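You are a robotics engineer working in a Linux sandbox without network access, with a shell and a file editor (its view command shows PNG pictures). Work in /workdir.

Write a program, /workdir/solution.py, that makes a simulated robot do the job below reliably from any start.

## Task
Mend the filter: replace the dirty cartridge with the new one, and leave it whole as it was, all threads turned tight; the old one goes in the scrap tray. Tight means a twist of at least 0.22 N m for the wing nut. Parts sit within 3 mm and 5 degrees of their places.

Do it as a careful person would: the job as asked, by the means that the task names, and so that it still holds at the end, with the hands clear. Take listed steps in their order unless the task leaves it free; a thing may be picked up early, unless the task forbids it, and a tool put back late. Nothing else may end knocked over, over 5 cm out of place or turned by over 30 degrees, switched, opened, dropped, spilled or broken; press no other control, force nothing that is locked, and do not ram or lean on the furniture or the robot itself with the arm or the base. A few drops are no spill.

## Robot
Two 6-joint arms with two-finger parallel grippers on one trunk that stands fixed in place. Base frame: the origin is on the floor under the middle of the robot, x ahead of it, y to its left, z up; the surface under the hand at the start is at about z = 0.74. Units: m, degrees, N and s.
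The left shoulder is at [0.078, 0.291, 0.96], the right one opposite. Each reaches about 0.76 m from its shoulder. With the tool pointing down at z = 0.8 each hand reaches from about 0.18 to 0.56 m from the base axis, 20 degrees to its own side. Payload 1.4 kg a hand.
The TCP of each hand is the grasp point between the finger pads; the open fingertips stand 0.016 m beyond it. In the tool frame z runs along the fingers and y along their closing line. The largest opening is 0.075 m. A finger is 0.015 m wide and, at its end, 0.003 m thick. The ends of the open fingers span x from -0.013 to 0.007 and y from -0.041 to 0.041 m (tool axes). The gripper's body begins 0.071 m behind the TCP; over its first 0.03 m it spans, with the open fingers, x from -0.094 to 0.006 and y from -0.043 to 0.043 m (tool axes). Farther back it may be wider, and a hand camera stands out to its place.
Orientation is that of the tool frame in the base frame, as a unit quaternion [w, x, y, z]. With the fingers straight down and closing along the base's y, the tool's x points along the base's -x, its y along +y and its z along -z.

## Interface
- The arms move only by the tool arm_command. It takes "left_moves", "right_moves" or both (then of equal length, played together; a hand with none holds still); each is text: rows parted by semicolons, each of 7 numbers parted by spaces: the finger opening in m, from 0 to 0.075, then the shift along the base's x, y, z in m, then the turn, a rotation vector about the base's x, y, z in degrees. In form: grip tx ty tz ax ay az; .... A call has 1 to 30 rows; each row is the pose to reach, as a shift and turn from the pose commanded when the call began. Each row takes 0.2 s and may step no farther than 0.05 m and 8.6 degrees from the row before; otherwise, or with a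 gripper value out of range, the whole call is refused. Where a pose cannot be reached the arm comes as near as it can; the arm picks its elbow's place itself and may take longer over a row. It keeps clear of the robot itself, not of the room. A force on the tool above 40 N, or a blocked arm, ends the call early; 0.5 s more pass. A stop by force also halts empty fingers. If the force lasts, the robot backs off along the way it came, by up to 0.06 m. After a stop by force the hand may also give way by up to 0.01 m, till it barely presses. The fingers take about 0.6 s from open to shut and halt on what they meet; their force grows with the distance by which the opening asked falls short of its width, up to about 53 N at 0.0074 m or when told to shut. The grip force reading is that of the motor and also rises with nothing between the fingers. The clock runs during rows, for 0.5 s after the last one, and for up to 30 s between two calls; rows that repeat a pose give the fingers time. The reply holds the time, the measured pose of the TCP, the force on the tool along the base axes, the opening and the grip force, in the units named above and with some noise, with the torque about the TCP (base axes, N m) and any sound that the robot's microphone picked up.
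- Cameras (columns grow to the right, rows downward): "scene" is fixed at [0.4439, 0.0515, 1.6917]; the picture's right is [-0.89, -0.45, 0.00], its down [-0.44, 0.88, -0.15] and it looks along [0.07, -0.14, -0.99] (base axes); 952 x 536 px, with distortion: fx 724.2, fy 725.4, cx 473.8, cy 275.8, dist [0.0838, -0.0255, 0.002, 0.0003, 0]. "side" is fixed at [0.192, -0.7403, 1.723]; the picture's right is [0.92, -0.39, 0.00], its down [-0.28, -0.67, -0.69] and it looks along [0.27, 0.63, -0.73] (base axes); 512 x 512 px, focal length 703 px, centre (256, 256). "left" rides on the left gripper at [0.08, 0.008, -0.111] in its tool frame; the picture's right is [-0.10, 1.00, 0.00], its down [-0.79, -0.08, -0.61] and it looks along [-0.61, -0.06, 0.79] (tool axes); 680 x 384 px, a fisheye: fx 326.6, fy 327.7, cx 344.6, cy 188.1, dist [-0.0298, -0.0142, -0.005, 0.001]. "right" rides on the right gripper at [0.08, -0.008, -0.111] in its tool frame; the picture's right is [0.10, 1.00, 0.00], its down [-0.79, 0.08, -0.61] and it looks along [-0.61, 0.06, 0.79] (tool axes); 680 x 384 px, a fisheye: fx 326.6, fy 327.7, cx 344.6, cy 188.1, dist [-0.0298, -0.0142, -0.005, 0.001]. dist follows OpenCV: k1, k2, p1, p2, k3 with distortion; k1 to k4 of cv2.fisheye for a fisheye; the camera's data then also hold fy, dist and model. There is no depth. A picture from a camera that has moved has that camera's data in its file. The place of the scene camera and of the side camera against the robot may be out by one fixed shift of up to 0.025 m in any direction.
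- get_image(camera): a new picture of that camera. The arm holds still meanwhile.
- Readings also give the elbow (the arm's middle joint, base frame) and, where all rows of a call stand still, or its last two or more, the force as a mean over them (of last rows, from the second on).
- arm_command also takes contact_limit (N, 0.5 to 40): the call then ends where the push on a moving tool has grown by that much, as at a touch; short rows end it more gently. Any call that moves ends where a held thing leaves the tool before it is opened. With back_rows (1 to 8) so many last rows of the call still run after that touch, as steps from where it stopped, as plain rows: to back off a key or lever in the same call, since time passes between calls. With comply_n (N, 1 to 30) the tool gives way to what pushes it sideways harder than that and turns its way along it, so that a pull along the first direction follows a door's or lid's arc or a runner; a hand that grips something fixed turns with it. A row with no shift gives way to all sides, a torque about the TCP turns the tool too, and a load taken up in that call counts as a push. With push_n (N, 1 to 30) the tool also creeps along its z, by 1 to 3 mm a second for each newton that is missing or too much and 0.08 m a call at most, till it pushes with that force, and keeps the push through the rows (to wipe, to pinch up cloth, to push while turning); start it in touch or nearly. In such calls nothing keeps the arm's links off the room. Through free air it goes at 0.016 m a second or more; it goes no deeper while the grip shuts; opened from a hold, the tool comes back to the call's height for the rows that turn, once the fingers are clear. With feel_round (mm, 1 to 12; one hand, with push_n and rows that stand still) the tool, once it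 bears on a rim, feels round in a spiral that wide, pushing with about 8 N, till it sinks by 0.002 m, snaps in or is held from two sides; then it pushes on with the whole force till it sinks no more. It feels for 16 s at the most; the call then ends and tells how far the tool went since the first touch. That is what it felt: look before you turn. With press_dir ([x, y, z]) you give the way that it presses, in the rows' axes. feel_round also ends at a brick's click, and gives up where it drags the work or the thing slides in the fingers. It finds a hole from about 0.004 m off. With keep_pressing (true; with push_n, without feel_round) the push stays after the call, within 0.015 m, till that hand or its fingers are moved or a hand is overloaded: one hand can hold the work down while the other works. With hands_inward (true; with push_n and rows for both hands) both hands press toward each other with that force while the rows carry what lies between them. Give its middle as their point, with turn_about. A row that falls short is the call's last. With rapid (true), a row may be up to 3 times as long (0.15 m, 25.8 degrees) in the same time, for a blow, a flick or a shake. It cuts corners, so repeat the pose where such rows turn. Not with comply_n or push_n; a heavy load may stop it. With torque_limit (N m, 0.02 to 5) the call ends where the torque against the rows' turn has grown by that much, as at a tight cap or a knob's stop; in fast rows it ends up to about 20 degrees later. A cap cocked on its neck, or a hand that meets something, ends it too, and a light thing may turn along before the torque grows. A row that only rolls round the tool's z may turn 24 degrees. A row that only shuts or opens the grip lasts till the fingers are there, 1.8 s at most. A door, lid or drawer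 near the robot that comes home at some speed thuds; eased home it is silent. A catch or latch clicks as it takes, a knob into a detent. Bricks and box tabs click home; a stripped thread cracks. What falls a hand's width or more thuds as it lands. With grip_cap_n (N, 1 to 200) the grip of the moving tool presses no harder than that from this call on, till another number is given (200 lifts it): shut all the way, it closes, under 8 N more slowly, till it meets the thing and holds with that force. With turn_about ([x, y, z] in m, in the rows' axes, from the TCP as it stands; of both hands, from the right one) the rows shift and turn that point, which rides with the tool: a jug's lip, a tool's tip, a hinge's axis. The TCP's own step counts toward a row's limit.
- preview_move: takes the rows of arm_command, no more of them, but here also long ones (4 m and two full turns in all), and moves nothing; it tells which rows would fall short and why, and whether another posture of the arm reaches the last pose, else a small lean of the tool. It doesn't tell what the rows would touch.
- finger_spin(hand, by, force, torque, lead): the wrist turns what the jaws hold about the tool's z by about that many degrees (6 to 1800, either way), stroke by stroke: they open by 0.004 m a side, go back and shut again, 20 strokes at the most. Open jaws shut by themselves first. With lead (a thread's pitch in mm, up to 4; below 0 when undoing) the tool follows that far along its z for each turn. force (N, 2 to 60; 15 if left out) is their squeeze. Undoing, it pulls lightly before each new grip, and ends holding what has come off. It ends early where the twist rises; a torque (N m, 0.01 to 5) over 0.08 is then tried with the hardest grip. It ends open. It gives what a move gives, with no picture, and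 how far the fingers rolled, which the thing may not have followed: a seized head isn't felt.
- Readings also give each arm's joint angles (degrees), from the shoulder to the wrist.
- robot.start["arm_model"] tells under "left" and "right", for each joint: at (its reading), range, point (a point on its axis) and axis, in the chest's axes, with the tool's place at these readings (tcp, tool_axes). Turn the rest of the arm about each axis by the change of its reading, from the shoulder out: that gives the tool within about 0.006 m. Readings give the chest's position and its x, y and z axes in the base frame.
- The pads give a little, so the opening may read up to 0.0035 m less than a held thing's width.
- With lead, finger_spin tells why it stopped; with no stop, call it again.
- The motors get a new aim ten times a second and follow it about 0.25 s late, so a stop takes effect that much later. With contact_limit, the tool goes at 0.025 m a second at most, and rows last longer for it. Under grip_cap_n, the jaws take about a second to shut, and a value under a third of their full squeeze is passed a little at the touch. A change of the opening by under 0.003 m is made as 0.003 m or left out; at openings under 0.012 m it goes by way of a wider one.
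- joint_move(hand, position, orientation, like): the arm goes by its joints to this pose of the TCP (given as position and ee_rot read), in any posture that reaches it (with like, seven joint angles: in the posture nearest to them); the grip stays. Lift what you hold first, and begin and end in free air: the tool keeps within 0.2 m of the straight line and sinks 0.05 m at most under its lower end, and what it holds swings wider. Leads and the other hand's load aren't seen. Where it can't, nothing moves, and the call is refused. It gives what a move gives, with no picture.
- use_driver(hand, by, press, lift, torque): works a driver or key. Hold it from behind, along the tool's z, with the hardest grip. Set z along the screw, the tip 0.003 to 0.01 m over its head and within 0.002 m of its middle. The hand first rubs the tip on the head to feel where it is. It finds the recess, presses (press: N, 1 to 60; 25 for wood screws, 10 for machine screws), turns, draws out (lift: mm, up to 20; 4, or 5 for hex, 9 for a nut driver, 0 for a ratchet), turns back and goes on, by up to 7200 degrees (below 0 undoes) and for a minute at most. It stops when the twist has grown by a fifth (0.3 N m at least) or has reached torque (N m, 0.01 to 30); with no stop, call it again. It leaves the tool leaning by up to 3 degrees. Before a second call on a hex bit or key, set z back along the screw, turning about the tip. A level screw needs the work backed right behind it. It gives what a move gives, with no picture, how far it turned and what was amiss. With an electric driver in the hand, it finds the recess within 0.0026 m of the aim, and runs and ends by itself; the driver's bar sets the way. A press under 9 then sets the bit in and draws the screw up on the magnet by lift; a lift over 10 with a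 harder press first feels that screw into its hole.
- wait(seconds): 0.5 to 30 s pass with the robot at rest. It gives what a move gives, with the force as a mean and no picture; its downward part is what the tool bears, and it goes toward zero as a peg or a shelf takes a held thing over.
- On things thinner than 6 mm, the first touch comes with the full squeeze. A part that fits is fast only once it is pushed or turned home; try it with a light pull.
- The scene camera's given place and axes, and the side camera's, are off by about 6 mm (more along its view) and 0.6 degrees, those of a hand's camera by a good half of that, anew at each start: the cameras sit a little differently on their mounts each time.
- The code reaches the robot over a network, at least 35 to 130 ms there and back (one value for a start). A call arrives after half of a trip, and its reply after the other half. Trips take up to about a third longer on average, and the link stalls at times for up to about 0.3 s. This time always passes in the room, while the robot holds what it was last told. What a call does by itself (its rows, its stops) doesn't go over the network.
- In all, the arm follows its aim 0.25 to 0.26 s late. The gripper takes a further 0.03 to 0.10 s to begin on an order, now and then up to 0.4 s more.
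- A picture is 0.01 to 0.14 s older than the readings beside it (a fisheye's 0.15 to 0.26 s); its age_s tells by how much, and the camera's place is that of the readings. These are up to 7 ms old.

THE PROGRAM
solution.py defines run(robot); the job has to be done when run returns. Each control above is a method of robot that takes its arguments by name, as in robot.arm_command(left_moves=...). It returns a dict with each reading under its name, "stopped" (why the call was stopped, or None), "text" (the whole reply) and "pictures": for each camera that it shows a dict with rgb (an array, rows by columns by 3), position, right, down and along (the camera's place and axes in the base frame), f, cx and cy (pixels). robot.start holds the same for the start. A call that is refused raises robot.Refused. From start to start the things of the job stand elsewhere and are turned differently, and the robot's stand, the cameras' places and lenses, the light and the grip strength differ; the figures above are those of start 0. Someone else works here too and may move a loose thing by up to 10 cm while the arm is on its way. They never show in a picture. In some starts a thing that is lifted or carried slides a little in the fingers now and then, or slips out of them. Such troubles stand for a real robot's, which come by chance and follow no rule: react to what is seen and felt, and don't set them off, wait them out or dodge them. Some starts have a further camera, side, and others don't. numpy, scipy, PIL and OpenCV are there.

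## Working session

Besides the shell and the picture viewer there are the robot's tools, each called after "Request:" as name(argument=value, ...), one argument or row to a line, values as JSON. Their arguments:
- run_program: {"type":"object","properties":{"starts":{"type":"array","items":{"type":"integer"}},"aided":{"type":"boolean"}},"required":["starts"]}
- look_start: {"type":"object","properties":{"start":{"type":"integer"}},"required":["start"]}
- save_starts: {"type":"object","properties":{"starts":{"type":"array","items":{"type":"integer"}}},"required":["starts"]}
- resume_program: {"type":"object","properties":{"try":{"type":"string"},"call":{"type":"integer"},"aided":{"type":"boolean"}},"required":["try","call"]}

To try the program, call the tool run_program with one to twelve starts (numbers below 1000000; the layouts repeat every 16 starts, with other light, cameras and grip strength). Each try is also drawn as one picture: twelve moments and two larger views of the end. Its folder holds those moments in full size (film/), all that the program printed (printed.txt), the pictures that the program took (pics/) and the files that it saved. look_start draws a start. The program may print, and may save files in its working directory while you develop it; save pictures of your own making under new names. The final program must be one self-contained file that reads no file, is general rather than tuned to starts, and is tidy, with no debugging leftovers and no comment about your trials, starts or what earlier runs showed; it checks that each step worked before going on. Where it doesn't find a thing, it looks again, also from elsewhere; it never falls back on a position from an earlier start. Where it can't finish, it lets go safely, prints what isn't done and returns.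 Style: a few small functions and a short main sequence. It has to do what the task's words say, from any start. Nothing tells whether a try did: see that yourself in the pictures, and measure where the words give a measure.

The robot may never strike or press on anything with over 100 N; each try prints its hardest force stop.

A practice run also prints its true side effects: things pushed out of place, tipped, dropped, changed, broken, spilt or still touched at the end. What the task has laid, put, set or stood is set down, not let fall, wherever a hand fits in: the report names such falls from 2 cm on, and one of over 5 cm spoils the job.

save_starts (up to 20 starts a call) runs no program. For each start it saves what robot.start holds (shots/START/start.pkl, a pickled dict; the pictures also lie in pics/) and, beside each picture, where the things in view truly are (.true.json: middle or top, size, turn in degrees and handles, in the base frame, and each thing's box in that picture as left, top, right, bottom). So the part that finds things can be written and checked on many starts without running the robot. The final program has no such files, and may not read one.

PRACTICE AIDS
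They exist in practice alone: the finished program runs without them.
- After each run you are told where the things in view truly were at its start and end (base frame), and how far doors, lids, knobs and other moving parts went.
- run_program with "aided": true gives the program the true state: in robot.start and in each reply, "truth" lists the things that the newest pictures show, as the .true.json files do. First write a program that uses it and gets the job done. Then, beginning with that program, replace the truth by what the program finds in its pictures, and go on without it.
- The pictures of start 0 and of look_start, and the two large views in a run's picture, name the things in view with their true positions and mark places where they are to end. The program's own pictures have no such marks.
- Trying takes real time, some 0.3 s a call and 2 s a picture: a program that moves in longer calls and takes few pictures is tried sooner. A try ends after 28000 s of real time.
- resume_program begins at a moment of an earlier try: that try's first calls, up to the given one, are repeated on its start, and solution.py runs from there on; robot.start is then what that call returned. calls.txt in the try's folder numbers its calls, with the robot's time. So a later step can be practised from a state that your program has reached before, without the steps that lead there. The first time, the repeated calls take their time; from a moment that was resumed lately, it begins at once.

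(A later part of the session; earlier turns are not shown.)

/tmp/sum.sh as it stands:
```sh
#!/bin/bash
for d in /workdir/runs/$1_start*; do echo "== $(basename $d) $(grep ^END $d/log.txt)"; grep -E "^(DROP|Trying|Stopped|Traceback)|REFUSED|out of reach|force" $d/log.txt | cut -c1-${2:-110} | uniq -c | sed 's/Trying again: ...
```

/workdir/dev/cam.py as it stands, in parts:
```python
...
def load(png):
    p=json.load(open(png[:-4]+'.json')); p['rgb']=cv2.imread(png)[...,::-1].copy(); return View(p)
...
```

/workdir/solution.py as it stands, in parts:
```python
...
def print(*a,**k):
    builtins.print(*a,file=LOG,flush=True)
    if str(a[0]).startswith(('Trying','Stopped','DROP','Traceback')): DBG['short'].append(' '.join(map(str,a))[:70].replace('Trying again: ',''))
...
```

Request:
run_program(
  starts=[140,141,142,143,144,145,146,147,148,149,150,151],
  aided=true,
)

```text
start 140: the program ran to its end; ended at 1894 s after 1286 calls; force stops 0; side effects: none; picture: runs/031_start140/film.png
truly, at the start (base frame, m): new cartridge middle [0.507, 0.231, 0.762], turned -53.0 degrees; finned filter cover middle [0.5, 0.05, 0.81], turned -90.0 degrees; wing nut middle [0.5, 0.05, 0.861], turned -90.0 degrees; scrap top [0.55, -0.18, 0.744], turned -90.0 degrees; scrap tray middle [0.55, -0.18, 0.756], turned -90.0 degrees; front sprocket middle [0.28, 0.17, 0.748], turned -78.0 degrees; smallest silver gear middle [0.34, 0.29, 0.749], turned -94.0 degrees
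truly, at the end (base frame, m): new cartridge middle [0.5, 0.05, 0.792], turned -74.0 degrees; finned filter cover middle [0.5, 0.05, 0.81], turned -101.0 degrees; wing nut middle [0.5, 0.05, 0.861], turned -94.0 degrees; dirty cartridge middle [0.552, -0.183, 0.766], turned 44.0 degrees; scrap top [0.55, -0.186, 0.744], turned -89.0 degrees; smallest silver gear middle [0.34, 0.29, 0.749], turned -94.0 degrees; front sprocket middle [0.28, 0.17, 0.748], turned -78.0 degrees; scrap tray middle [0.55, -0.186, 0.756], turned -89.0 degrees
4 notes; last: ['the held thing left the tool.'] END 1286 t 1347

start 141: the program ran to its end; ended at 2204 s after 1529 calls; force stops 0; side effects: none; picture: runs/031_start141/film.png
truly, at the start (base frame, m): new cartridge middle [0.492, 0.25, 0.762], turned -61.0 degrees; finned filter cover middle [0.5, 0.05, 0.81], turned -90.0 degrees; wing nut middle [0.5, 0.05, 0.861], turned -90.0 degrees; scrap top [0.55, -0.18, 0.744], turned -90.0 degrees; front sprocket middle [0.28, 0.17, 0.748], turned -78.0 degrees; smallest silver gear middle [0.34, 0.29, 0.749], turned -94.0 degrees; scrap tray middle [0.55, -0.18, 0.756], turned -90.0 degrees
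truly, at the end (base frame, m): new cartridge middle [0.5, 0.05, 0.792], turned 73.0 degrees; finned filter cover middle [0.5, 0.05, 0.81], turned -130.0 degrees; wing nut middle [0.5, 0.05, 0.861], turned -91.0 degrees; dirty cartridge middle [0.544, -0.174, 0.768], turned 150.0 degrees; scrap top [0.55, -0.18, 0.744], turned -90.0 degrees; smallest silver gear middle [0.34, 0.29, 0.749], turned -94.0 degrees; front sprocket middle [0.28, 0.17, 0.748], turned -78.0 degrees; scrap tray middle [0.55, -0.18, 0.756], turned -90.0 degrees
10 notes; last: ['the fingers missed the cover, or caught more than it.'] END 1529 t 1565

start 142: the program ran to its end; ended at 1922 s after 1351 calls; force stops 0; side effects: none; picture: runs/031_start142/film.png
truly, at the start (base frame, m): new cartridge middle [0.525, 0.199, 0.762], turned -98.0 degrees; finned filter cover middle [0.5, 0.05, 0.81], turned -90.0 degrees; wing nut middle [0.5, 0.05, 0.861], turned -90.0 degrees; scrap top [0.55, -0.18, 0.744], turned -90.0 degrees; front sprocket middle [0.28, 0.17, 0.748], turned -78.0 degrees; smallest silver gear middle [0.34, 0.29, 0.749], turned -94.0 degrees; scrap tray middle [0.55, -0.18, 0.756], turned -90.0 degrees
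truly, at the end (base frame, m): new cartridge middle [0.5, 0.05, 0.792], turned -145.0 degrees; finned filter cover middle [0.5, 0.05, 0.81], turned -70.0 degrees; wing nut middle [0.5, 0.05, 0.861], turned -91.0 degrees; dirty cartridge middle [0.554, -0.186, 0.766], turned 71.0 degrees; scrap top [0.55, -0.182, 0.744], turned -89.0 degrees; smallest silver gear middle [0.34, 0.29, 0.749], turned -94.0 degrees; front sprocket middle [0.28, 0.17, 0.748], turned -78.0 degrees; scrap tray middle [0.55, -0.182, 0.756], turned -89.0 degrees
8 notes; last: ['the held thing left the tool.'] END 1351 t 1372

start 143: the program ran to its end; ended at 2100 s after 1463 calls; force stops 0; side effects: none; picture: runs/031_start143/film.png
truly, at the start (base frame, m): new cartridge middle [0.448, 0.283, 0.762], turned -55.0 degrees; finned filter cover middle [0.5, 0.05, 0.81], turned -90.0 degrees; wing nut middle [0.5, 0.05, 0.861], turned -90.0 degrees; scrap top [0.55, -0.18, 0.744], turned -90.0 degrees; front sprocket middle [0.28, 0.17, 0.748], turned -78.0 degrees; smallest silver gear middle [0.34, 0.29, 0.749], turned -94.0 degrees; scrap tray middle [0.55, -0.18, 0.756], turned -90.0 degrees
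truly, at the end (base frame, m): new cartridge middle [0.5, 0.05, 0.792], turned -133.0 degrees; finned filter cover middle [0.5, 0.05, 0.81], turned -111.0 degrees; wing nut middle [0.5, 0.05, 0.861], turned -93.0 degrees; dirty cartridge middle [0.551, -0.178, 0.766], turned -111.0 degrees; scrap top [0.55, -0.18, 0.744], turned -90.0 degrees; smallest silver gear middle [0.34, 0.29, 0.749], turned -94.0 degrees; front sprocket middle [0.28, 0.17, 0.748], turned -78.0 degrees; scrap tray middle [0.55, -0.18, 0.756], turned -90.0 degrees
6 notes; last: ['the held thing left the tool.'] END 1463 t 1427

start 144: the program ran to its end; ended at 1642 s after 1114 calls; force stops 0; side effects: none; picture: runs/031_start144/film.png
truly, at the start (base frame, m): new cartridge middle [0.562, 0.168, 0.762], turned -121.0 degrees; finned filter cover middle [0.5, 0.05, 0.81], turned -90.0 degrees; wing nut middle [0.5, 0.05, 0.861], turned -90.0 degrees; scrap top [0.55, -0.18, 0.744], turned -90.0 degrees; front sprocket middle [0.28, 0.17, 0.748], turned -78.0 degrees; smallest silver gear middle [0.34, 0.29, 0.749], turned -94.0 degrees; scrap tray middle [0.55, -0.18, 0.756], turned -90.0 degrees
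truly, at the end (base frame, m): new cartridge middle [0.5, 0.05, 0.792], turned -168.0 degrees; finned filter cover middle [0.5, 0.05, 0.81], turned -117.0 degrees; wing nut middle [0.5, 0.05, 0.861], turned -92.0 degrees; dirty cartridge middle [0.55, -0.177, 0.766], turned -73.0 degrees; scrap top [0.55, -0.18, 0.744], turned -90.0 degrees; smallest silver gear middle [0.34, 0.29, 0.749], turned -94.0 degrees; front sprocket middle [0.28, 0.17, 0.748], turned -78.0 degrees; scrap tray middle [0.55, -0.18, 0.756], turned -90.0 degrees
4 notes; last: ['the dirty cartridge is not in the fingers.'] END 1114 t 1231

start 145: the program ran to its end; ended at 1819 s after 1254 calls; force stops 0; side effects: none; picture: runs/031_start145/film.png
truly, at the start (base frame, m): new cartridge middle [0.54, 0.221, 0.762], turned -79.0 degrees; finned filter cover middle [0.5, 0.05, 0.81], turned -90.0 degrees; wing nut middle [0.5, 0.05, 0.861], turned -90.0 degrees; scrap top [0.55, -0.18, 0.744], turned -90.0 degrees; front sprocket middle [0.28, 0.17, 0.748], turned -78.0 degrees; smallest silver gear middle [0.34, 0.29, 0.749], turned -94.0 degrees; scrap tray middle [0.55, -0.18, 0.756], turned -90.0 degrees
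truly, at the end (base frame, m): new cartridge middle [0.5, 0.05, 0.792], turned 34.0 degrees; finned filter cover middle [0.5, 0.051, 0.81], turned -92.0 degrees; wing nut middle [0.5, 0.05, 0.861], turned -88.0 degrees; dirty cartridge middle [0.551, -0.177, 0.766], turned -7.0 degrees; scrap top [0.55, -0.183, 0.744], turned -90.0 degrees; smallest silver gear middle [0.34, 0.29, 0.749], turned -94.0 degrees; front sprocket middle [0.28, 0.17, 0.748], turned -78.0 degrees; scrap tray middle [0.55, -0.183, 0.756], turned -90.0 degrees
8 notes; last: ['stopped in row 4 (left hand): the held thing left the to'] END 1254 t 1279

start 146: the program ran to its end; ended at 2400 s after 1665 calls; force stops 0; side effects: none; picture: runs/031_start146/film.png
truly, at the start (base frame, m): new cartridge middle [0.437, 0.225, 0.762], turned -118.0 degrees; finned filter cover middle [0.5, 0.05, 0.81], turned -90.0 degrees; wing nut middle [0.5, 0.05, 0.861], turned -90.0 degrees; scrap top [0.55, -0.18, 0.744], turned -90.0 degrees; front sprocket middle [0.28, 0.17, 0.748], turned -78.0 degrees; smallest silver gear middle [0.34, 0.29, 0.749], turned -94.0 degrees; scrap tray middle [0.55, -0.18, 0.756], turned -90.0 degrees
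truly, at the end (base frame, m): new cartridge middle [0.5, 0.05, 0.792], turned 8.0 degrees; finned filter cover middle [0.5, 0.05, 0.81], turned -7.0 degrees; wing nut middle [0.5, 0.05, 0.861], turned -90.0 degrees; dirty cartridge middle [0.586, -0.151, 0.767], turned 105.0 degrees; scrap top [0.581, -0.153, 0.744], turned -82.0 degrees; smallest silver gear middle [0.34, 0.29, 0.749], turned -94.0 degrees; front sprocket middle [0.28, 0.17, 0.748], turned -78.0 degrees; scrap tray middle [0.581, -0.153, 0.756], turned -82.0 degrees
8 notes; last: ['the held thing left the tool.'] END 1665 t 1619

start 147: the program ran to its end; ended at 1651 s after 1151 calls; force stops 0; side effects: none; picture: runs/031_start147/film.png
truly, at the start (base frame, m): new cartridge middle [0.408, 0.222, 0.762], turned -56.0 degrees; finned filter cover middle [0.5, 0.1, 0.81], turned -90.0 degrees; wing nut middle [0.5, 0.1, 0.861], turned -90.0 degrees; scrap top [0.55, -0.13, 0.744], turned -90.0 degrees; scrap tray middle [0.55, -0.13, 0.756], turned -90.0 degrees; front sprocket middle [0.28, 0.22, 0.748], turned -78.0 degrees; smallest silver gear middle [0.34, 0.34, 0.749], turned -94.0 degrees
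truly, at the end (base frame, m): new cartridge middle [0.501, 0.1, 0.792], turned -67.0 degrees; finned filter cover middle [0.5, 0.1, 0.81], turned -93.0 degrees; wing nut middle [0.5, 0.1, 0.861], turned -92.0 degrees; dirty cartridge middle [0.553, -0.129, 0.766], turned -150.0 degrees; scrap top [0.55, -0.13, 0.744], turned -90.0 degrees; smallest silver gear middle [0.34, 0.34, 0.749], turned -94.0 degrees; front sprocket middle [0.28, 0.22, 0.748], turned -78.0 degrees; scrap tray middle [0.55, -0.13, 0.756], turned -90.0 degrees
4 notes; last: ['the held thing left the tool.'] END 1151 t 1215

start 148: the program ran to its end; ended at 1602 s after 1090 calls; force stops 0; side effects: none; picture: runs/031_start148/film.png
truly, at the start (base frame, m): new cartridge middle [0.549, 0.234, 0.762], turned -82.0 degrees; finned filter cover middle [0.5, 0.05, 0.81], turned -90.0 degrees; wing nut middle [0.5, 0.05, 0.861], turned -90.0 degrees; scrap top [0.55, -0.18, 0.744], turned -90.0 degrees; front sprocket middle [0.28, 0.17, 0.748], turned -78.0 degrees; smallest silver gear middle [0.34, 0.29, 0.749], turned -94.0 degrees; scrap tray middle [0.55, -0.18, 0.756], turned -90.0 degrees
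truly, at the end (base frame, m): new cartridge middle [0.5, 0.05, 0.792], turned 10.0 degrees; finned filter cover middle [0.5, 0.05, 0.81], turned -138.0 degrees; wing nut middle [0.5, 0.05, 0.861], turned -92.0 degrees; dirty cartridge middle [0.554, -0.178, 0.766], turned -115.0 degrees; scrap top [0.55, -0.18, 0.744], turned -90.0 degrees; smallest silver gear middle [0.34, 0.29, 0.749], turned -94.0 degrees; front sprocket middle [0.28, 0.17, 0.748], turned -78.0 degrees; scrap tray middle [0.55, -0.18, 0.756], turned -90.0 degrees
4 notes; last: ['the held thing left the tool.'] END 1090 t 1206

start 149: the program ran to its end; ended at 1665 s after 1154 calls; force stops 0; side effects: none; picture: runs/031_start149/film.png
truly, at the start (base frame, m): new cartridge middle [0.454, 0.205, 0.762], turned -119.0 degrees; finned filter cover middle [0.5, 0.05, 0.81], turned -90.0 degrees; wing nut middle [0.5, 0.05, 0.861], turned -90.0 degrees; scrap top [0.55, -0.18, 0.744], turned -90.0 degrees; front sprocket middle [0.28, 0.17, 0.748], turned -78.0 degrees; smallest silver gear middle [0.34, 0.29, 0.749], turned -94.0 degrees; scrap tray middle [0.55, -0.18, 0.756], turned -90.0 degrees
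truly, at the end (base frame, m): new cartridge middle [0.501, 0.05, 0.792], turned -134.0 degrees; finned filter cover middle [0.5, 0.05, 0.81], turned -62.0 degrees; wing nut middle [0.5, 0.05, 0.861], turned -97.0 degrees; dirty cartridge middle [0.553, -0.179, 0.766], turned 120.0 degrees; scrap top [0.55, -0.183, 0.744], turned -90.0 degrees; smallest silver gear middle [0.34, 0.29, 0.749], turned -94.0 degrees; front sprocket middle [0.28, 0.17, 0.748], turned -78.0 degrees; scrap tray middle [0.55, -0.183, 0.756], turned -90.0 degrees
6 notes; last: ['the held thing left the tool.'] END 1154 t 1223

start 150: the program ran to its end; ended at 1723 s after 1202 calls; force stops 0; side effects: none; picture: runs/031_start150/film.png
truly, at the start (base frame, m): new cartridge middle [0.488, 0.235, 0.762], turned -104.0 degrees; finned filter cover middle [0.5, 0.05, 0.81], turned -90.0 degrees; wing nut middle [0.5, 0.05, 0.861], turned -90.0 degrees; scrap top [0.55, -0.18, 0.744], turned -90.0 degrees; front sprocket middle [0.28, 0.17, 0.748], turned -78.0 degrees; smallest silver gear middle [0.34, 0.29, 0.749], turned -94.0 degrees; scrap tray middle [0.55, -0.18, 0.756], turned -90.0 degrees
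truly, at the end (base frame, m): new cartridge middle [0.5, 0.05, 0.792], turned 141.0 degrees; finned filter cover middle [0.5, 0.05, 0.81], turned -123.0 degrees; wing nut middle [0.5, 0.05, 0.861], turned -94.0 degrees; dirty cartridge middle [0.55, -0.18, 0.766], turned -145.0 degrees; scrap top [0.55, -0.18, 0.744], turned -90.0 degrees; smallest silver gear middle [0.34, 0.29, 0.749], turned -94.0 degrees; front sprocket middle [0.28, 0.17, 0.748], turned -78.0 degrees; scrap tray middle [0.55, -0.18, 0.756], turned -90.0 degrees
7 notes; last: ['the cover is not in the fingers.'] END 1202 t 1231

start 151: the program ran to its end; ended at 1942 s after 1319 calls; force stops 0; side effects: none; picture: runs/031_start151/film.png
truly, at the start (base frame, m): new cartridge middle [0.532, 0.247, 0.762], turned -103.0 degrees; finned filter cover middle [0.5, 0.05, 0.81], turned -90.0 degrees; wing nut middle [0.5, 0.05, 0.861], turned -90.0 degrees; scrap top [0.55, -0.18, 0.744], turned -90.0 degrees; scrap tray middle [0.55, -0.18, 0.756], turned -90.0 degrees; front sprocket middle [0.28, 0.17, 0.748], turned -78.0 degrees; smallest silver gear middle [0.34, 0.29, 0.749], turned -94.0 degrees
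truly, at the end (base frame, m): new cartridge middle [0.5, 0.05, 0.792], turned -127.0 degrees; finned filter cover middle [0.5, 0.05, 0.81], turned 19.0 degrees; wing nut middle [0.5, 0.05, 0.861], turned -91.0 degrees; dirty cartridge middle [0.552, -0.177, 0.766], turned -114.0 degrees; scrap top [0.55, -0.18, 0.744], turned -90.0 degrees; smallest silver gear middle [0.34, 0.29, 0.749], turned -94.0 degrees; front sprocket middle [0.28, 0.17, 0.748], turned -78.0 degrees; scrap tray middle [0.55, -0.18, 0.756], turned -90.0 degrees
6 notes; last: ['the held thing left the tool.'] END 1319 t 1413
```

```bash
cd /workdir/runs; /tmp/sum.sh 031 100 12; grep -n "tray" 031_start146/log.txt | cut -c1-200 | head -20; python3 /tmp/springs.py 031; cat /tmp/springs.py
```

```text
== 031_start140 END 1286 t 1347
1 DROP dirty cartridge [ 13. -72. 120.]
1 the held thing left the tool.
1 DROP cover [-37. -14. 142.]
1 the held thing left the tool.
== 031_start141 END 1529 t 1565
1 DROP cover [-72. -30.  79.]
1 the held thing left the tool.
1      # 356 arm_command ["left hand out of reach, approached as far as the arm can: row 11 (row 11: t
1      # 371 arm_command ["left hand out of reach, approached as far as the arm can: row 10 (row 10: t
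1      # 372 arm_command ["left hand out of reach, approached as far as the arm can: row 1 (row 1: the
1 DROP dirty cartridge [  3. -25. 139.]
1 the held thing left the tool.
1 the fingers do not get down beside the dirty cartridge.
1 DROP new cartridge [ -4.  76. 143.]
1 the held thing left the tool.
1 DROP cover [-191.  -70.   59.]
1 the held thing left the tool.
== 031_start142 END 1351 t 1372
1 DROP cover [ 3. -6. 86.]
1 the cover is not in the fingers.
1 DROP dirty cartridge [  9. -47. 143.]
1 the held thing left the tool.
1 DROP new cartridge [ 21. 150.  62.]
1 the new cartridge is not in the fingers.
1 DROP cover [-177.  -64.   58.]
1 the held thing left the tool.
== 031_start143 END 1463 t 1427
1 DROP cover [-72. -32. 146.]
1 the cover is not in the fingers.
1 the cover does not get down.
1 the fingers do not get down beside the cover.
1 DROP new cartridge [-17.  72.  59.]
1 the held thing left the tool.
== 031_start144 END 1114 t 1231
1 DROP cover [-93. -36.  60.]
1 the held thing left the tool.
1 DROP dirty cartridge [  3.   3. 158.]
1 the dirty cartridge is not in the fingers.
== 031_start145 END 1254 t 1279
1 DROP cover [  6.  -8. 128.]
1 the cover is not in the fingers.
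1 DROP dirty cartridge [ 14. -71.  97.]
1 the held thing left the tool.
1 DROP new cartridge [14. 65. 80.]
1 the held thing left the tool.
2 stopped in row 4 (left hand): the held thing left the tool
== 031_start146 END 1665 t 1619
1 DROP dirty cartridge [ 23. -92.  60.]
1 the held thing left the tool.
1 the fingers missed the dirty cartridge, or caught more than it.
1      # 583 arm_command ["right hand out of reach, approached as far as the arm can: row 13 (row 13: 
1      # 602 arm_command ["right hand out of reach, approached as far as the arm can: row 17 (row 17: 
1 the right hand has no room for the dirty cartridge.
1 DROP new cartridge [-27.  73. 143.]
1 the held thing left the tool.
1 DROP cover [-156.  -58.   58.]
1 the held thing left the tool.
== 031_start147 END 1151 t 1215
1 DROP dirty cartridge [  6.   3. 134.]
1 the dirty cartridge is not in the fingers.
1 DROP cover [-152.  -57.  142.]
1 the held thing left the tool.
== 031_start148 END 1090 t 1206
1 DROP cover [-19.  -7. 145.]
1 the held thing left the tool.
1 DROP new cartridge [ 15.  64. 102.]
1 the held thing left the tool.
== 031_start149 END 1154 t 1223
1 DROP cover [  6.  -5. 144.]
1 the cover is not in the fingers.
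1 DROP dirty cartridge [ 14. -70.  78.]
1 the held thing left the tool.
1 DROP cover [-19.  -7. 143.]
1 the held thing left the tool.
== 031_start150 END 1202 t 1231
1 the cover is not in the fingers.
1 DROP dirty cartridge [  4.   3. 125.]
1 the dirty cartridge is not in the fingers.
1 DROP new cartridge [ -4.  48. 138.]
1 the held thing left the tool.
1 DROP cover [ -0.   0. 134.]
1 the cover is not in the fingers.
== 031_start151 END 1319 t 1413
1 DROP cover [-151.  -63.   58.]
1 the held thing left the tool.
1 DROP new cartridge [ 23. 155.  56.]
1 the held thing left the tool.
1 DROP cover [-77. -26.  80.]
1 the held thing left the tool.
3:  [5] tray (array([  51., -234.,    4.]), 0) [50.0, -230.0, 16.0, -90.0, 0]
67:STEP 7 put the dirty cartridge in the scrap tray call 426 t 620
69:  [433] tray (array([  51., -230.,    4.]), 0) [50.0, -230.0, 16.0, -90.0, 0]
79:  [503] tray (array([  50., -227.,    4.]), 0) [50.0, -230.0, 16.0, -90.0, 0]
122:  [650] tray (array([  81.2, -198.7,    4. ]), 7) [81.0, -201.0, 16.0, -83.0, 0]
136:  [743] tray (array([  81.4, -202.4,    4. ]), 7) [81.0, -203.0, 16.0, -82.0, 0]
148:  [810] tray (array([  81.4, -202.3,    4. ]), 7) [81.0, -203.0, 16.0, -82.0, 0]
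import glob,sys,cv2,numpy as np,json
tiles=[]
num=lambda f:int(f.split('/')[-1].split('_')[0])
for d in sorted(glob.glob(sys.argv[1]+'_start*')):
    last=max(map(num,glob.glob(d+'/pics/*_right.png')))
    fs=[f for f in sorted(glob.glob(d+'/pics/*_left.png'),key=num) if num(f)>last]
    def red(f):
        im=cv2.imread(f).astype(int)[20:260,250:440]; b,g,r=im[...,0],im[...,1],im[...,2]
        return ((r-g>35)&(abs(g-b)<18)).sum()
    held=min(i for i,f in enumerate(fs) if red(f)>14000)      # the cover, last seen in the fingers
    while red(fs[held-1])>14000: held-=1
    pos=[np.array(json.load(open(f[:-4]+'.json'))['position']) for f in fs]
    best=fs[held-3]
    im=cv2.imread(best)[0:260,215:475]; im=cv2.resize(im,(390,390),interpolation=cv2.INTER_CUBIC)
    cv2.putText(im,d[-3:]+' '+str(num(best)),(5,20),0,0.7,(0,255,255),2); tiles.append(im)
while len(tiles)%4: tiles.append(tiles[0]*0)
cv2.imwrite('/tmp/springs3.png',np.vstack([np.hstack(tiles[i:i+4]) for i in range(0,len(tiles),4)]))
```

```bash
cd /workdir/runs; sed -n 67,150p 031_start146/log.txt | cut -c1-230
```

```text
STEP 7 put the dirty cartridge in the scrap tray call 426 t 620
  [430] spot dirty cartridge [ 0.2  0.6 28.9] yaw -0 tilt 0.5 share [0.56] marks 0.55 true [0.0, -0.0, 52.0, -90.0, 0] err [ 0.3  0.5 -1.1] 
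  [433] tray (array([  51., -230.,    4.]), 0) [50.0, -230.0, 16.0, -90.0, 0]
     # 434 preview_move ['every row is in reach']
  [434] chose [(0, 0)] at [-2.9 -2.1 59.8] y-h 0 pitch 34 roll 0 w 46 room 19
  [438] spot dirty cartridge [ 0.6  1.1 28.9] yaw -9 tilt 0.5 share [0.54] marks 0.44 true [0.0, -0.0, 52.0, -90.0, 0] err [ 0.8  1.  -1.1] 
  [488] hold dirty cartridge [  3.    3.5 139.2] yaw 37 tilt 1.6 share [0.65, 0.22] marks 0.15 true [1.0, 3.0, 162.0, -88.0, 1] err [ 1.7 -0.  -0.8] moved [ 2.1  0.5  8.4 -0.4 -1.4  0.1] open 45.8 F[-0.8 -0.6 -2.4] Tz -0.05
     # 489 preview_move ['every row is in reach']
  [489] chose [(0, 0)] at [  44.7 -231.5   42.4] y-h -0 pitch 32 roll -0 w 46 room 22
DROP dirty cartridge [ 23. -92.  60.]
Trying again: the held thing left the tool.
  [500] spot dirty cartridge [   5.8 -143.7   21.4] yaw 60 tilt 90.7 share [0.53, 0.51, 0.36, 0.24] marks 0.53 true [16.0, -125.0, 23.0, 150.0, 90] err [ 0.9  0.3 -1.8] 
  [503] tray (array([  50., -227.,    4.]), 0) [50.0, -230.0, 16.0, -90.0, 0]
     # 504 preview_move ['every row is in reach']
  [504] chose [(0, 2)] at [  14.8 -128.4   20.8] y-h 35 pitch 50 roll 0 w 46 room -3
  [508] spot dirty cartridge [   4.7 -146.    23.6] yaw 60 tilt 90.5 share [0.53] marks 0.38 true [16.0, -125.0, 23.0, 150.0, 90] err [-0.2 -2.   0.4] 
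Trying again: the fingers missed the dirty cartridge, or caught more than it.
  [541] spot dirty cartridge [  44.5 -131.2   22.6] yaw 99 tilt 88.7 share [0.4, 0.26, 0.22, 0.21] marks 0.57 true [43.0, -108.0, 23.0, -173.0, 90] err [-2.1 -1.5  0.1] UNSURE
  [544] spot dirty cartridge [  43.9 -130.5   23. ] yaw 101 tilt 85.6 share [0.35, 0.15, 0.05] marks 0.55 true [43.0, -108.0, 23.0, -173.0, 90] err [-3.3 -1.   1.7] UNSURE
  [547] spot dirty cartridge [ 13.1 -98.4  23.2] yaw 6 tilt 91.2 share [0.29, 0.26, 0.23, 0.23] marks 0.44 true [43.0, -108.0, 23.0, -173.0, 90] err [-8.  11.9 -0.2] UNSURE
  [550] spot dirty cartridge [  43.3 -129.8   22.1] yaw 98 tilt 84.6 share [0.39, 0.18, 0.05] marks 0.54 true [43.0, -108.0, 23.0, -173.0, 90] err [-2.7 -0.1  1.1] UNSURE
  [552] spot dirty cartridge [  44.8 -129.9   21.5] yaw 96 tilt 89.6 share [0.37, 0.29, 0.22, 0.15] marks 0.53 true [43.0, -108.0, 23.0, -173.0, 90] err [-0.5 -0.1 -1.4] UNSURE
  [555] spot dirty cartridge [  44.1 -130.5   22.5] yaw 100 tilt 86.0 share [0.38, 0.17, 0.06] marks 0.55 true [43.0, -108.0, 23.0, -173.0, 90] err [-2.5 -0.9  1.1] UNSURE
  [558] spot dirty cartridge None share [0.27, 0.25, 0.24, 0.24] marks 0.48 true [43.0, -108.0, 23.0, -173.0, 90] UNSURE
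  [561] spot dirty cartridge [  35.7 -131.5   29. ] yaw 92 tilt 89.7 share [0.42, 0.4, 0.29, 0.23] marks 0.61 true [43.0, -108.0, 23.0, -173.0, 90] err [-8.  -1.5  6.1] UNSURE
  [564] spot dirty cartridge [  48.4 -127.8   17.2] yaw 98 tilt 85.9 share [0.47, 0.38, 0.33, 0.19] marks 0.54 true [43.0, -108.0, 23.0, -173.0, 90] err [ 2.1  1.9 -4.2] UNSURE
  [567] spot dirty cartridge [-177.2 -114.6   22.6] yaw 142 tilt 90.8 share [0.41, 0.34, 0.34, 0.33] marks 0.43 true [43.0, -108.0, 23.0, -173.0, 90] err [-237.5    7.    -0.6] UNSURE
  [570] spot dirty cartridge None share [0.21, 0.2, 0.18, 0.18] marks 0.40 true [43.0, -108.0, 23.0, -173.0, 90] UNSURE
  [573] spot dirty cartridge [  27.9 -130.4   33.6] yaw 99 tilt 89.3 share [0.45, 0.32, 0.27, 0.26] marks 0.57 true [43.0, -108.0, 23.0, -173.0, 90] err [-18.7  -0.7  10.9] UNSURE
  [576] spot dirty cartridge [  44.4 -131.    22.5] yaw 97 tilt 87.5 share [0.39, 0.35, 0.3, 0.17] marks 0.54 true [43.0, -108.0, 23.0, -173.0, 90] err [-1.3 -1.2  0.5] UNSURE
  [579] spot dirty cartridge [ 39.9 -98.7  23.9] yaw 62 tilt 87.7 share [0.28, 0.27, 0.26, 0.24] marks 0.52 true [43.0, -108.0, 23.0, -173.0, 90] err [-13.3 -10.1   1.8] UNSURE
  [582] spot dirty cartridge [  38.3 -134.5   29. ] yaw 99 tilt 85.1 share [0.46, 0.36, 0.29, 0.16] marks 0.54 true [43.0, -108.0, 23.0, -173.0, 90] err [-8.5 -4.9  7.9] UNSURE
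     # 583 arm_command ["right hand out of reach, approached as far as the arm can: row 13 (row 13: the arm would meet the robot's body; short by 0.023 m and 1.0 degrees)"]
  [586] spot dirty cartridge [ -46.6 -533.3   23.2] yaw 78 tilt 91.4 share [0.28, 0.27, 0.26, 0.25] marks 0.54 true [43.0, -108.0, 23.0, -173.0, 90] err [ -85.  -403.8   -0.3] UNSURE
  [588] spot dirty cartridge None share [0.11] marks 0.35 true [43.0, -108.0, 23.0, -173.0, 90] UNSURE
  [591] spot dirty cartridge [ 32.9 -93.4  24.2] yaw 86 tilt 92.4 share [0.3, 0.27, 0.27, 0.21] marks 0.54 true [43.0, -108.0, 23.0, -173.0, 90] err [-11.7  -7.3   0.3] UNSURE
  [594] spot dirty cartridge [  43.5 -131.6   23.4] yaw 98 tilt 88.7 share [0.4, 0.38, 0.38, 0.15] marks 0.55 true [43.0, -108.0, 23.0, -173.0, 90] err [-2.5 -1.8  0.9] UNSURE
  [598] spot dirty cartridge None share [0.29, 0.26, 0.24, 0.2] marks 0.33 true [43.0, -108.0, 23.0, -173.0, 90] UNSURE
  [601] spot dirty cartridge None share [0.28, 0.24, 0.21, 0.13] marks 0.45 true [43.0, -108.0, 23.0, -173.0, 90] UNSURE
     # 602 arm_command ["right hand out of reach, approached as far as the arm can: row 17 (row 17: the arm would meet the robot's body; short by 0.015 m and 3.0 degrees)"]
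  [605] spot dirty cartridge None share [0.28, 0.25, 0.24, 0.15] marks 0.43 true [43.0, -108.0, 23.0, -173.0, 90] UNSURE
  [608] spot dirty cartridge None share [0.0] marks 0.18 true [43.0, -108.0, 23.0, -173.0, 90] UNSURE
  [612] spot dirty cartridge None share [0.0] marks 0.20 true [43.0, -108.0, 23.0, -173.0, 90] UNSURE
  [614] spot dirty cartridge None share [0.28, 0.19, 0.13, 0.12] marks 0.28 true [43.0, -108.0, 23.0, -173.0, 90] UNSURE
  [617] spot dirty cartridge None share [0.26, 0.26, 0.25, 0.25] marks 0.36 true [43.0, -108.0, 23.0, -173.0, 90] UNSURE
  [620] spot dirty cartridge None share [0.27, 0.23, 0.17, 0.15] marks 0.38 true [43.0, -108.0, 23.0, -173.0, 90] UNSURE
  [623] spot dirty cartridge None share [0.26, 0.23, 0.23, 0.22] marks 0.49 true [43.0, -108.0, 23.0, -173.0, 90] UNSURE
  [626] spot dirty cartridge None share [0.29, 0.25, 0.2, 0.17] marks 0.42 true [43.0, -108.0, 23.0, -173.0, 90] UNSURE
  [629] spot dirty cartridge [-177.2 -115.6   22.2] yaw 136 tilt 93.4 share [0.34, 0.31, 0.28, 0.24] marks 0.38 true [43.0, -108.0, 23.0, -173.0, 90] err [-235.9    7.7   -2.1] UNSURE
  [632] spot dirty cartridge [  35.9 -105.8   24.2] yaw 72 tilt 89.9 share [0.22, 0.2, 0.2, 0.18] marks 0.41 true [43.0, -108.0, 23.0, -173.0, 90] err [-13.9 -18.7   1.2] UNSURE
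  [635] spot dirty cartridge [  37.2 -104.3   23.9] yaw 65 tilt 89.8 share [0.28, 0.26, 0.26, 0.23] marks 0.39 true [43.0, -108.0, 23.0, -173.0, 90] err [-14.9 -16.3   1. ] UNSURE
  [638] spot dirty cartridge [  44.1 -131.1   23.3] yaw 100 tilt 87.8 share [0.42, 0.39, 0.24, 0.16] marks 0.54 true [43.0, -108.0, 23.0, -173.0, 90] err [-2.6 -1.5  1.1] UNSURE
  [641] spot dirty cartridge None share [0.32, 0.24, 0.23, 0.17] marks 0.30 true [43.0, -108.0, 23.0, -173.0, 90] UNSURE
  [644] spot dirty cartridge [  33.1 -104.4   24.2] yaw 71 tilt 89.5 share [0.28, 0.26, 0.24, 0.19] marks 0.46 true [43.0, -108.0, 23.0, -173.0, 90] err [-17.1 -17.1   1.4] UNSURE
  [647] spot dirty cartridge [  43.4 -131.4   24. ] yaw 100 tilt 88.0 share [0.44, 0.42, 0.32, 0.16] marks 0.53 true [43.0, -108.0, 23.0, -173.0, 90] err [-3.6 -1.8  1.8] 
  [650] tray (array([  81.2, -198.7,    4. ]), 7) [81.0, -201.0, 16.0, -83.0, 0]
     # 651 preview_move ['every row is in reach']
  [651] chose [(1, 25)] at [  39.5 -113.4   27. ] y-h 75 pitch 12 roll -14 w 46 room 5
  [655] spot dirty cartridge [  46.1 -132.4   19.8] yaw 98 tilt 87.3 share [0.25, 0.23, 0.19, 0.15] marks 0.35 true [43.0, -108.0, 23.0, -173.0, 90] err [ 0.2 -2.7 -2.1] UNSURE
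  [686] hold dirty cartridge [ 39.7 -88.1  21.1] yaw 97 tilt 92.9 share [0.18, 0.13] marks 0.12 true [43.0, -109.0, 24.0, -173.0, 90] err [-0.2 -0.8 -4.1] moved [ 0.  0.  0.  0.  0. -0.] open 45.8 F[ 1.7 -0.1 -1.1] Tz -0.03
Trying again: the right hand has no room for the dirty cartridge.
     # 704 preview_move ['every row is in reach']
     # 705 preview_move ['every row is in reach']
  [705] chose [(2, 0)] at [-103.4 -201.7   27. ] y-h 0 pitch 10 roll 0 w 46 room 39
     via [[43, -114, 86], [-103, -202, 86], [-103, -202, 67]] dz [ 1.9 -1.   2.4]
  [710] hold dirty cartridge [ -73.8 -188.7   68.2] yaw 23 tilt 87.7 share [0.55, 0.45] marks 0.25 true [-95.0, -197.0, 70.0, 115.0, 88] err [ 1.  -0.3 -0.9] moved [-3.  -0.   0.4 -0.   3.3 -0.4] open 45.8 F[ 4.6  2.3 -0.8] Tz 0.0
  [730] hold dirty cartridge [ -80.6 -193.1   20.6] yaw 23 tilt 89.7 share [0.62, 0.62] marks 0.16 true [-101.0, -201.0, 23.0, 113.0, 90] err [ 0.1 -0.6 -2.3] moved [ 0.1 -0.  -0.2 -0.1 -0.   0.1] open 45.8 F[-2.  -0.3  3.9] Tz -0
  [737] let go dirty cartridge at [ -80.7 -193.1   20.5] tilt 89.6
  [741] spot dirty cartridge [ -79.2 -191.8   19.3] yaw 23 tilt 90.0 share [0.76] marks 0.50 true [-102.0, -201.0, 24.0, 113.0, 90] err [ 2.5  0.7 -4.7] 
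  [743] tray (array([  81.4, -202.4,    4. ]), 7) [81.0, -203.0, 16.0, -82.0, 0]
     # 744 preview_move ['every row is in reach']
  [744] chose [(0, 4)] at [-103.4 -201.9   19.6] y-h -0 pitch 42 roll 0 w 46 room 50
  [748] spot dirty cartridge [ -81.  -191.6   21.1] yaw 23 tilt 88.6 share [0.78] marks 0.38 true [-102.0, -201.0, 24.0, 113.0, 90] err [ 0.7  0.8 -2.3] 
  [774] hold dirty cartridge [ -83.4 -192.6   33.9] yaw 23 tilt 89.8 share [0.6, 0.6] marks 0.21 true [-103.0, -202.0, 35.0, 113.0, 90] err [-0.6  0.7 -1. ] moved [ 1.5 -0.2 -0.7 -0.2 -1.1 -0.7] open 45.8 F[ 1.5 -1.  -2.2] Tz -0.0
     # 775 preview_move ['every row is in reach']
  [775] chose [(2, 0)] at [  77.7 -203.4   28.1] y-h -0 pitch 40 roll 0 w 46 room 0
     via [[-107, -203, 82], [78, -203, 82], [78, -203, 68]] dz [-6.7 -3.  -0.9]
  [779] hold dirty cartridge [  99.9 -194.4   65.9] yaw 16 tilt 89.7 share [0.6, 0.6] marks 0.25 true [79.0, -199.0, 67.0, 106.0, 89] err [-0.3 -1.3 -1. ] moved [-0.2 -0.1 -0.   0.1 -0.2  0.2] open 45.8 F[-0.3  0.7  0.6] Tz 0.07
  [796] hold dirty cartridge [ 105.9 -197.1   28.4] yaw 15 tilt 93.3 share [0.34, 0.33] marks 0.15 true [85.0, -201.0, 28.0, 103.0, 94] err [-0.3 -1.9 -0.9] moved [ 0.  -0.1 -0.   0.  -2.9  0.3] open 45.8 F[-3.  -1.2  2. ] Tz 0.03
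  [803] let go dirty cartridge at [ 106.6 -197.6   28.5] tilt 93.2
  [807] spot dirty cartridge [ 108.  -195.7   25.4] yaw 15 tilt 95.1 share [0.55] marks 0.53 true [86.0, -201.0, 27.0, 105.0, 90] err [ 0.8 -0.3 -3.5] 
  [810] tray (array([  81.4, -202.3,    4. ]), 7) [81.0, -203.0, 16.0, -82.0, 0]
STEP 8 fit the new cartridge call 810 t 1019
  [815] spot new cartridge [-63.4 175.    0.1] yaw 0 tilt 0.1 share [0.45] marks 0.51 true [-63.0, 175.0, 22.0, -118.0, 0] err [-0.5  0.1  0.1] 
```

View /tmp/springs3.png

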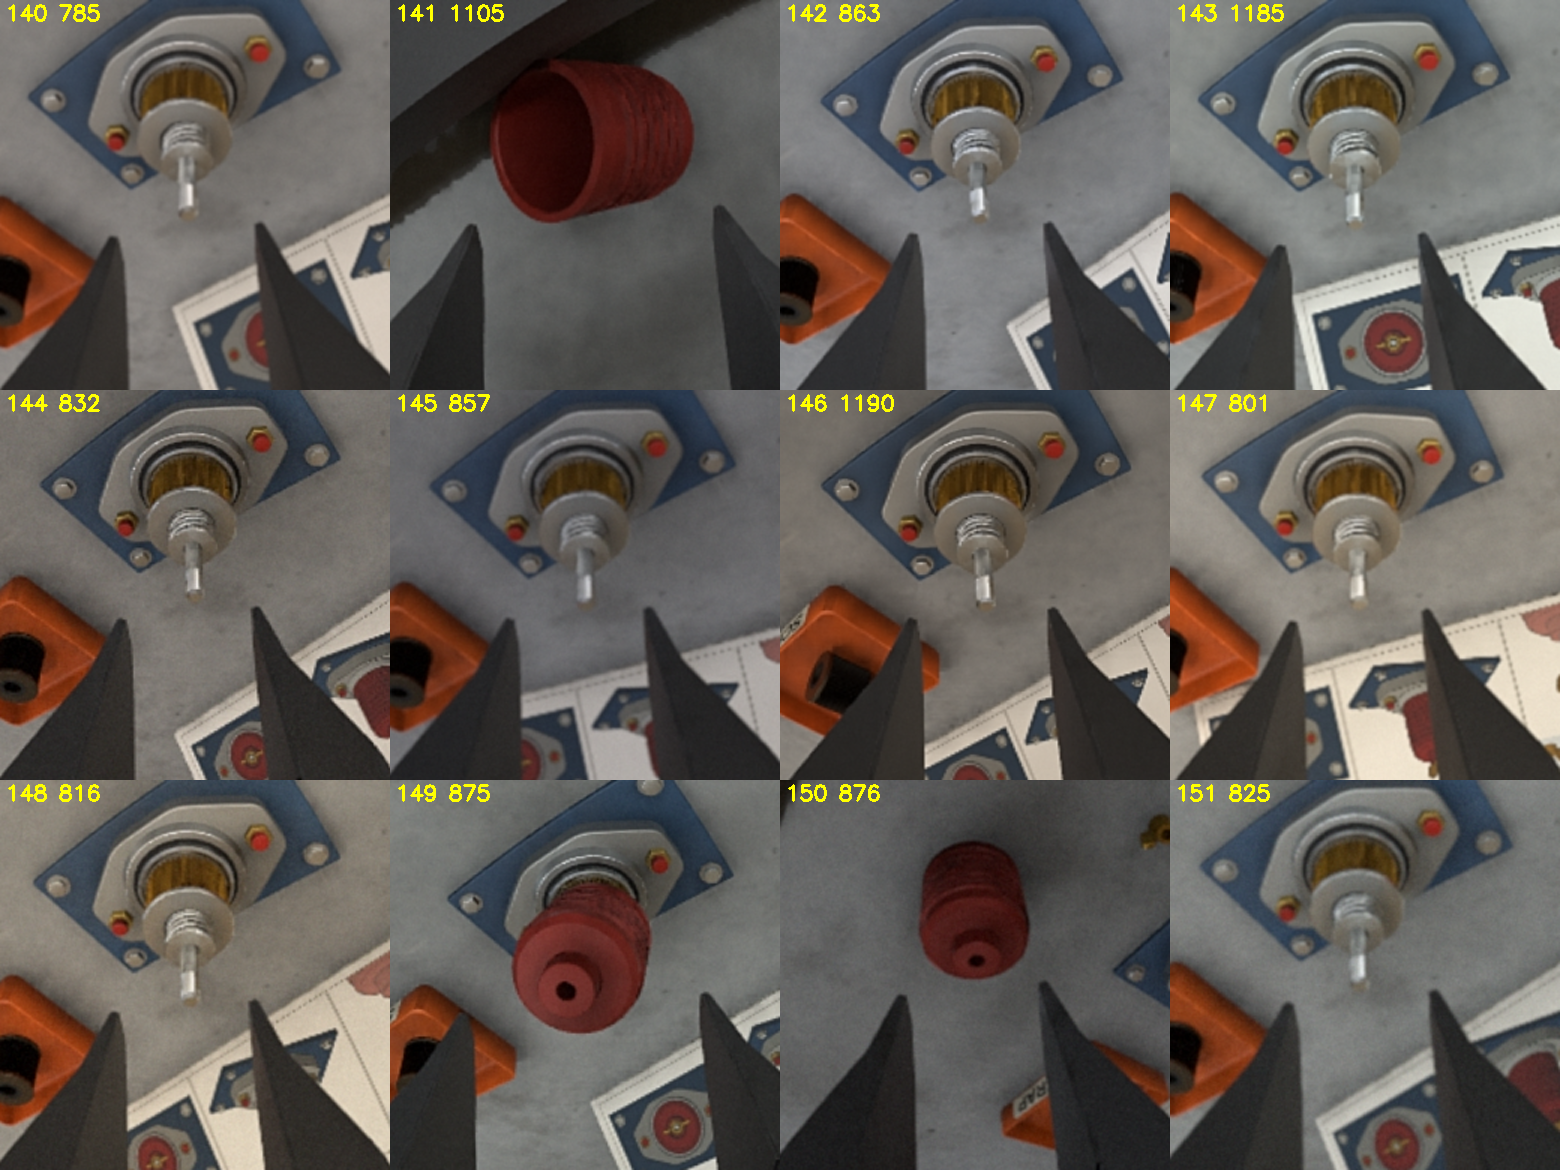

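```bash
cd /workdir/runs; python3 - <<'E'
import pickle
L=pickle.load(open('031_start146/log.pkl','rb'))
last=None
for e in L:
    t=e['truth'].get('scrap tray')
    if t and 480<e['n']<660:
        cur=(tuple(round(v*1000) for v in t['centre']),t['yaw'])
        print(e['n'],e['tag'],cur,e['seen']['scrap tray']) if cur!=last or e['n']<545 else None
        last=cur
E
sed -n 505,545p 031_start146/calls.txt | cut -c1-220; cat /tmp/sheet.py; ls 031_start146/*.jpg | sed -n 20,40p
```

```text
488 hold ((550, -180, 756), -90.0) 488
500 spot ((550, -180, 756), -90.0) 500
503 tray ((550, -180, 756), -90.0) 503
508 spot ((550, -180, 756), -90.0) 508
541 spot ((581, -151, 756), -83.0) 541
544 spot ((581, -151, 756), -83.0) 544
505 795.7 s arm_command
506 798.6 s arm_command
507 800.2 s arm_command
508 800.3 s get_image
509 801.7 s arm_command
510 802.7 s arm_command
511 803.7 s arm_command
512 804.7 s arm_command
513 805.7 s arm_command
514 806.8 s arm_command
515 807.8 s arm_command
516 808.8 s arm_command
517 809.8 s arm_command
518 810.8 s arm_command
519 811.8 s arm_command
520 812.8 s arm_command
521 814.0 s arm_command
522 815.0 s arm_command
523 816.1 s arm_command
524 817.1 s arm_command
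525 818.1 s arm_command
526 819.1 s arm_command
527 820.1 s arm_command
528 821.1 s arm_command
529 822.2 s arm_command
530 823.2 s arm_command
531 824.2 s arm_command
532 825.2 s arm_command
533 826.2 s arm_command
534 827.3 s arm_command
535 828.4 s arm_command
536 831.1 s arm_command
537 832.3 s arm_command
538 834.4 s arm_command
539 836.8 s arm_command
540 837.8 s arm_command
541 837.9 s get_image
542 841.8 s arm_command
543 842.8 s arm_command
544 842.9 s get_image
545 846.5 s arm_command
import glob,cv2,sys,numpy as np
num=lambda f:int(f.split('/')[-1].split('_')[0])
fs=[f for f in sorted(glob.glob(f'/workdir/runs/{sys.argv[1]}/pics/*.png'),key=num) if int(sys.argv[2])<=num(f)<=int(sys.argv[3])]
t=[]
for f in fs:
    im=cv2.resize(cv2.imread(f),(340,192)); cv2.putText(im,f.split('/')[-1][:-4],(5,20),0,0.6,(0,255,255),2); t.append(im)
while len(t)%4: t.append(t[0]*0)
cv2.imwrite('/tmp/slip.png',np.vstack([np.hstack(t[i:i+4]) for i in range(0,len(t),4)]))
031_start146/d0355_spot_cover.jpg
031_start146/d0358_spot_spring.jpg
031_start146/d0362_spot_spring.jpg
031_start146/d0393_hold_spring.jpg
031_start146/d0399_hold_spring.jpg
031_start146/d0417_hold_spring.jpg
031_start146/d0426_spot_spring.jpg
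031_start146/d0430_spot_dirty.jpg
031_start146/d0433_tray.jpg
031_start146/d0438_spot_dirty.jpg
031_start146/d0488_hold_dirty.jpg
031_start146/d0500_spot_dirty.jpg
031_start146/d0503_tray.jpg
031_start146/d0508_spot_dirty.jpg
031_start146/d0541_spot_dirty.jpg
031_start146/d0544_spot_dirty.jpg
031_start146/d0547_spot_dirty.jpg
031_start146/d0550_spot_dirty.jpg
031_start146/d0552_spot_dirty.jpg
031_start146/d0555_spot_dirty.jpg
031_start146/d0558_spot_dirty.jpg
```

```bash
cd /workdir/dev; cat exp_nut.py; echo ------; cat exp_small.py; echo ------; cat /tmp/drops.py
```

```text
DBG['last']=5
_remove=remove
def remove(hand,part):
    _remove(hand,part); rng=DBG['rng']
    for k in range(3):
        for _ in range(3):
            try: locate(hand,part); pick(hand,part); break
            except Trouble as t: print('setup',t); release(hand,part)
        t=rng.uniform(0.24,0.52); p=np.array([*(part.home[:2]*t),0.142 if t<0.7 else rng.uniform(0.058,0.142)])
        travel(hand,upright(p,hand.heading(p)+rng.uniform(0,60))@inv(part.in_hand),part)
        tool=hand.where(); aim=[hand.joints_for(pose((-0.012*i,0.003*i,0))@tool,hand.joints) for i in (1,2,3)]
        hand.grip=hand.span+0.008; hand.send(aim); n=DBG['robot'].n
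        print('DROP',k,(p*1000).round())
        release(hand,part); DBG['save'](4,f'ckd{k}.pkl'); print('  ck',k,DBG['robot'].n)
        _remove(hand,part)
        print('DROP recovered',k,DBG['robot'].n-n,DBG['robot'].t(part.name))
_holding=holding
def holding(hand,excess=0.004):
    r=_holding(hand,excess)
    if not r: print('     not holding',tell(hand),'span',hand.span)
    return r
------
def _setup():
    rng=DBG['rng']; ds=[]
    for name,step in [('wing nut',4),('spring',6),('spring',9),('wing nut',11)]:
        if rng.random()<0.6:
            w=rng.uniform(0.06,0.25) if step<7 else rng.uniform(0.03,0.22)
            ds.append((name,step,lambda way,at,w=w: way>w and at[2,3]>0.008 and not (np.linalg.norm(at[:2,3])<0.006 and at[2,3]<0.13)))
    DBG['drops']=ds; print('drops',[d[:2] for d in ds])
DBG['setup']=_setup
------
import glob,re,collections,sys
tot=collections.Counter()
for d in sorted(glob.glob('/workdir/runs/'+sys.argv[1]+'_start*')):
    L=open(d+'/log.txt').read().split('\n'); cur=None
    def flush(res):
        tot[res.split()[0]]+=1; print(d[-3:],cur['drop'][:1],cur['true'],res,' '.join(cur['ch'])[:150])
    for l in L:
        if re.match(r'DROP \d',l): cur=dict(drop=l[5:].replace('.',''),true=None,ch=[],pick=True)
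        elif cur and l.startswith('DROP rec'): flush('OK '+l.split()[3]); cur=None
        elif cur and l.startswith(('Stopped','Traceback')): flush('FAIL'); cur=None
        elif cur and l.startswith('Trying'):
            k={'missed':'M','do not get':'D','no room':'R','no longer':'N','other hand':'|','not in the f':'L','left the tool':'L','does not get':'G'}
            cur['ch'].append(next((v for a,v in k.items() if a in l),'?'))
        elif cur and 'chose' in l: cur['ch'].append(re.search(r'\[\((\d+), (\d+)',l).expand(r'\1:')+re.search(r'pitch (-?\d+)',l).group(1))
        elif cur and 'let go' in l: cur['ch'].append('/')
        elif cur and cur['true'] is None and 'true [' in l and '(old)' not in l: cur['true']=re.search(r'true (\[[^]]*\])',l).group(1).replace('.0','').replace(' ','')
print(tot)
```

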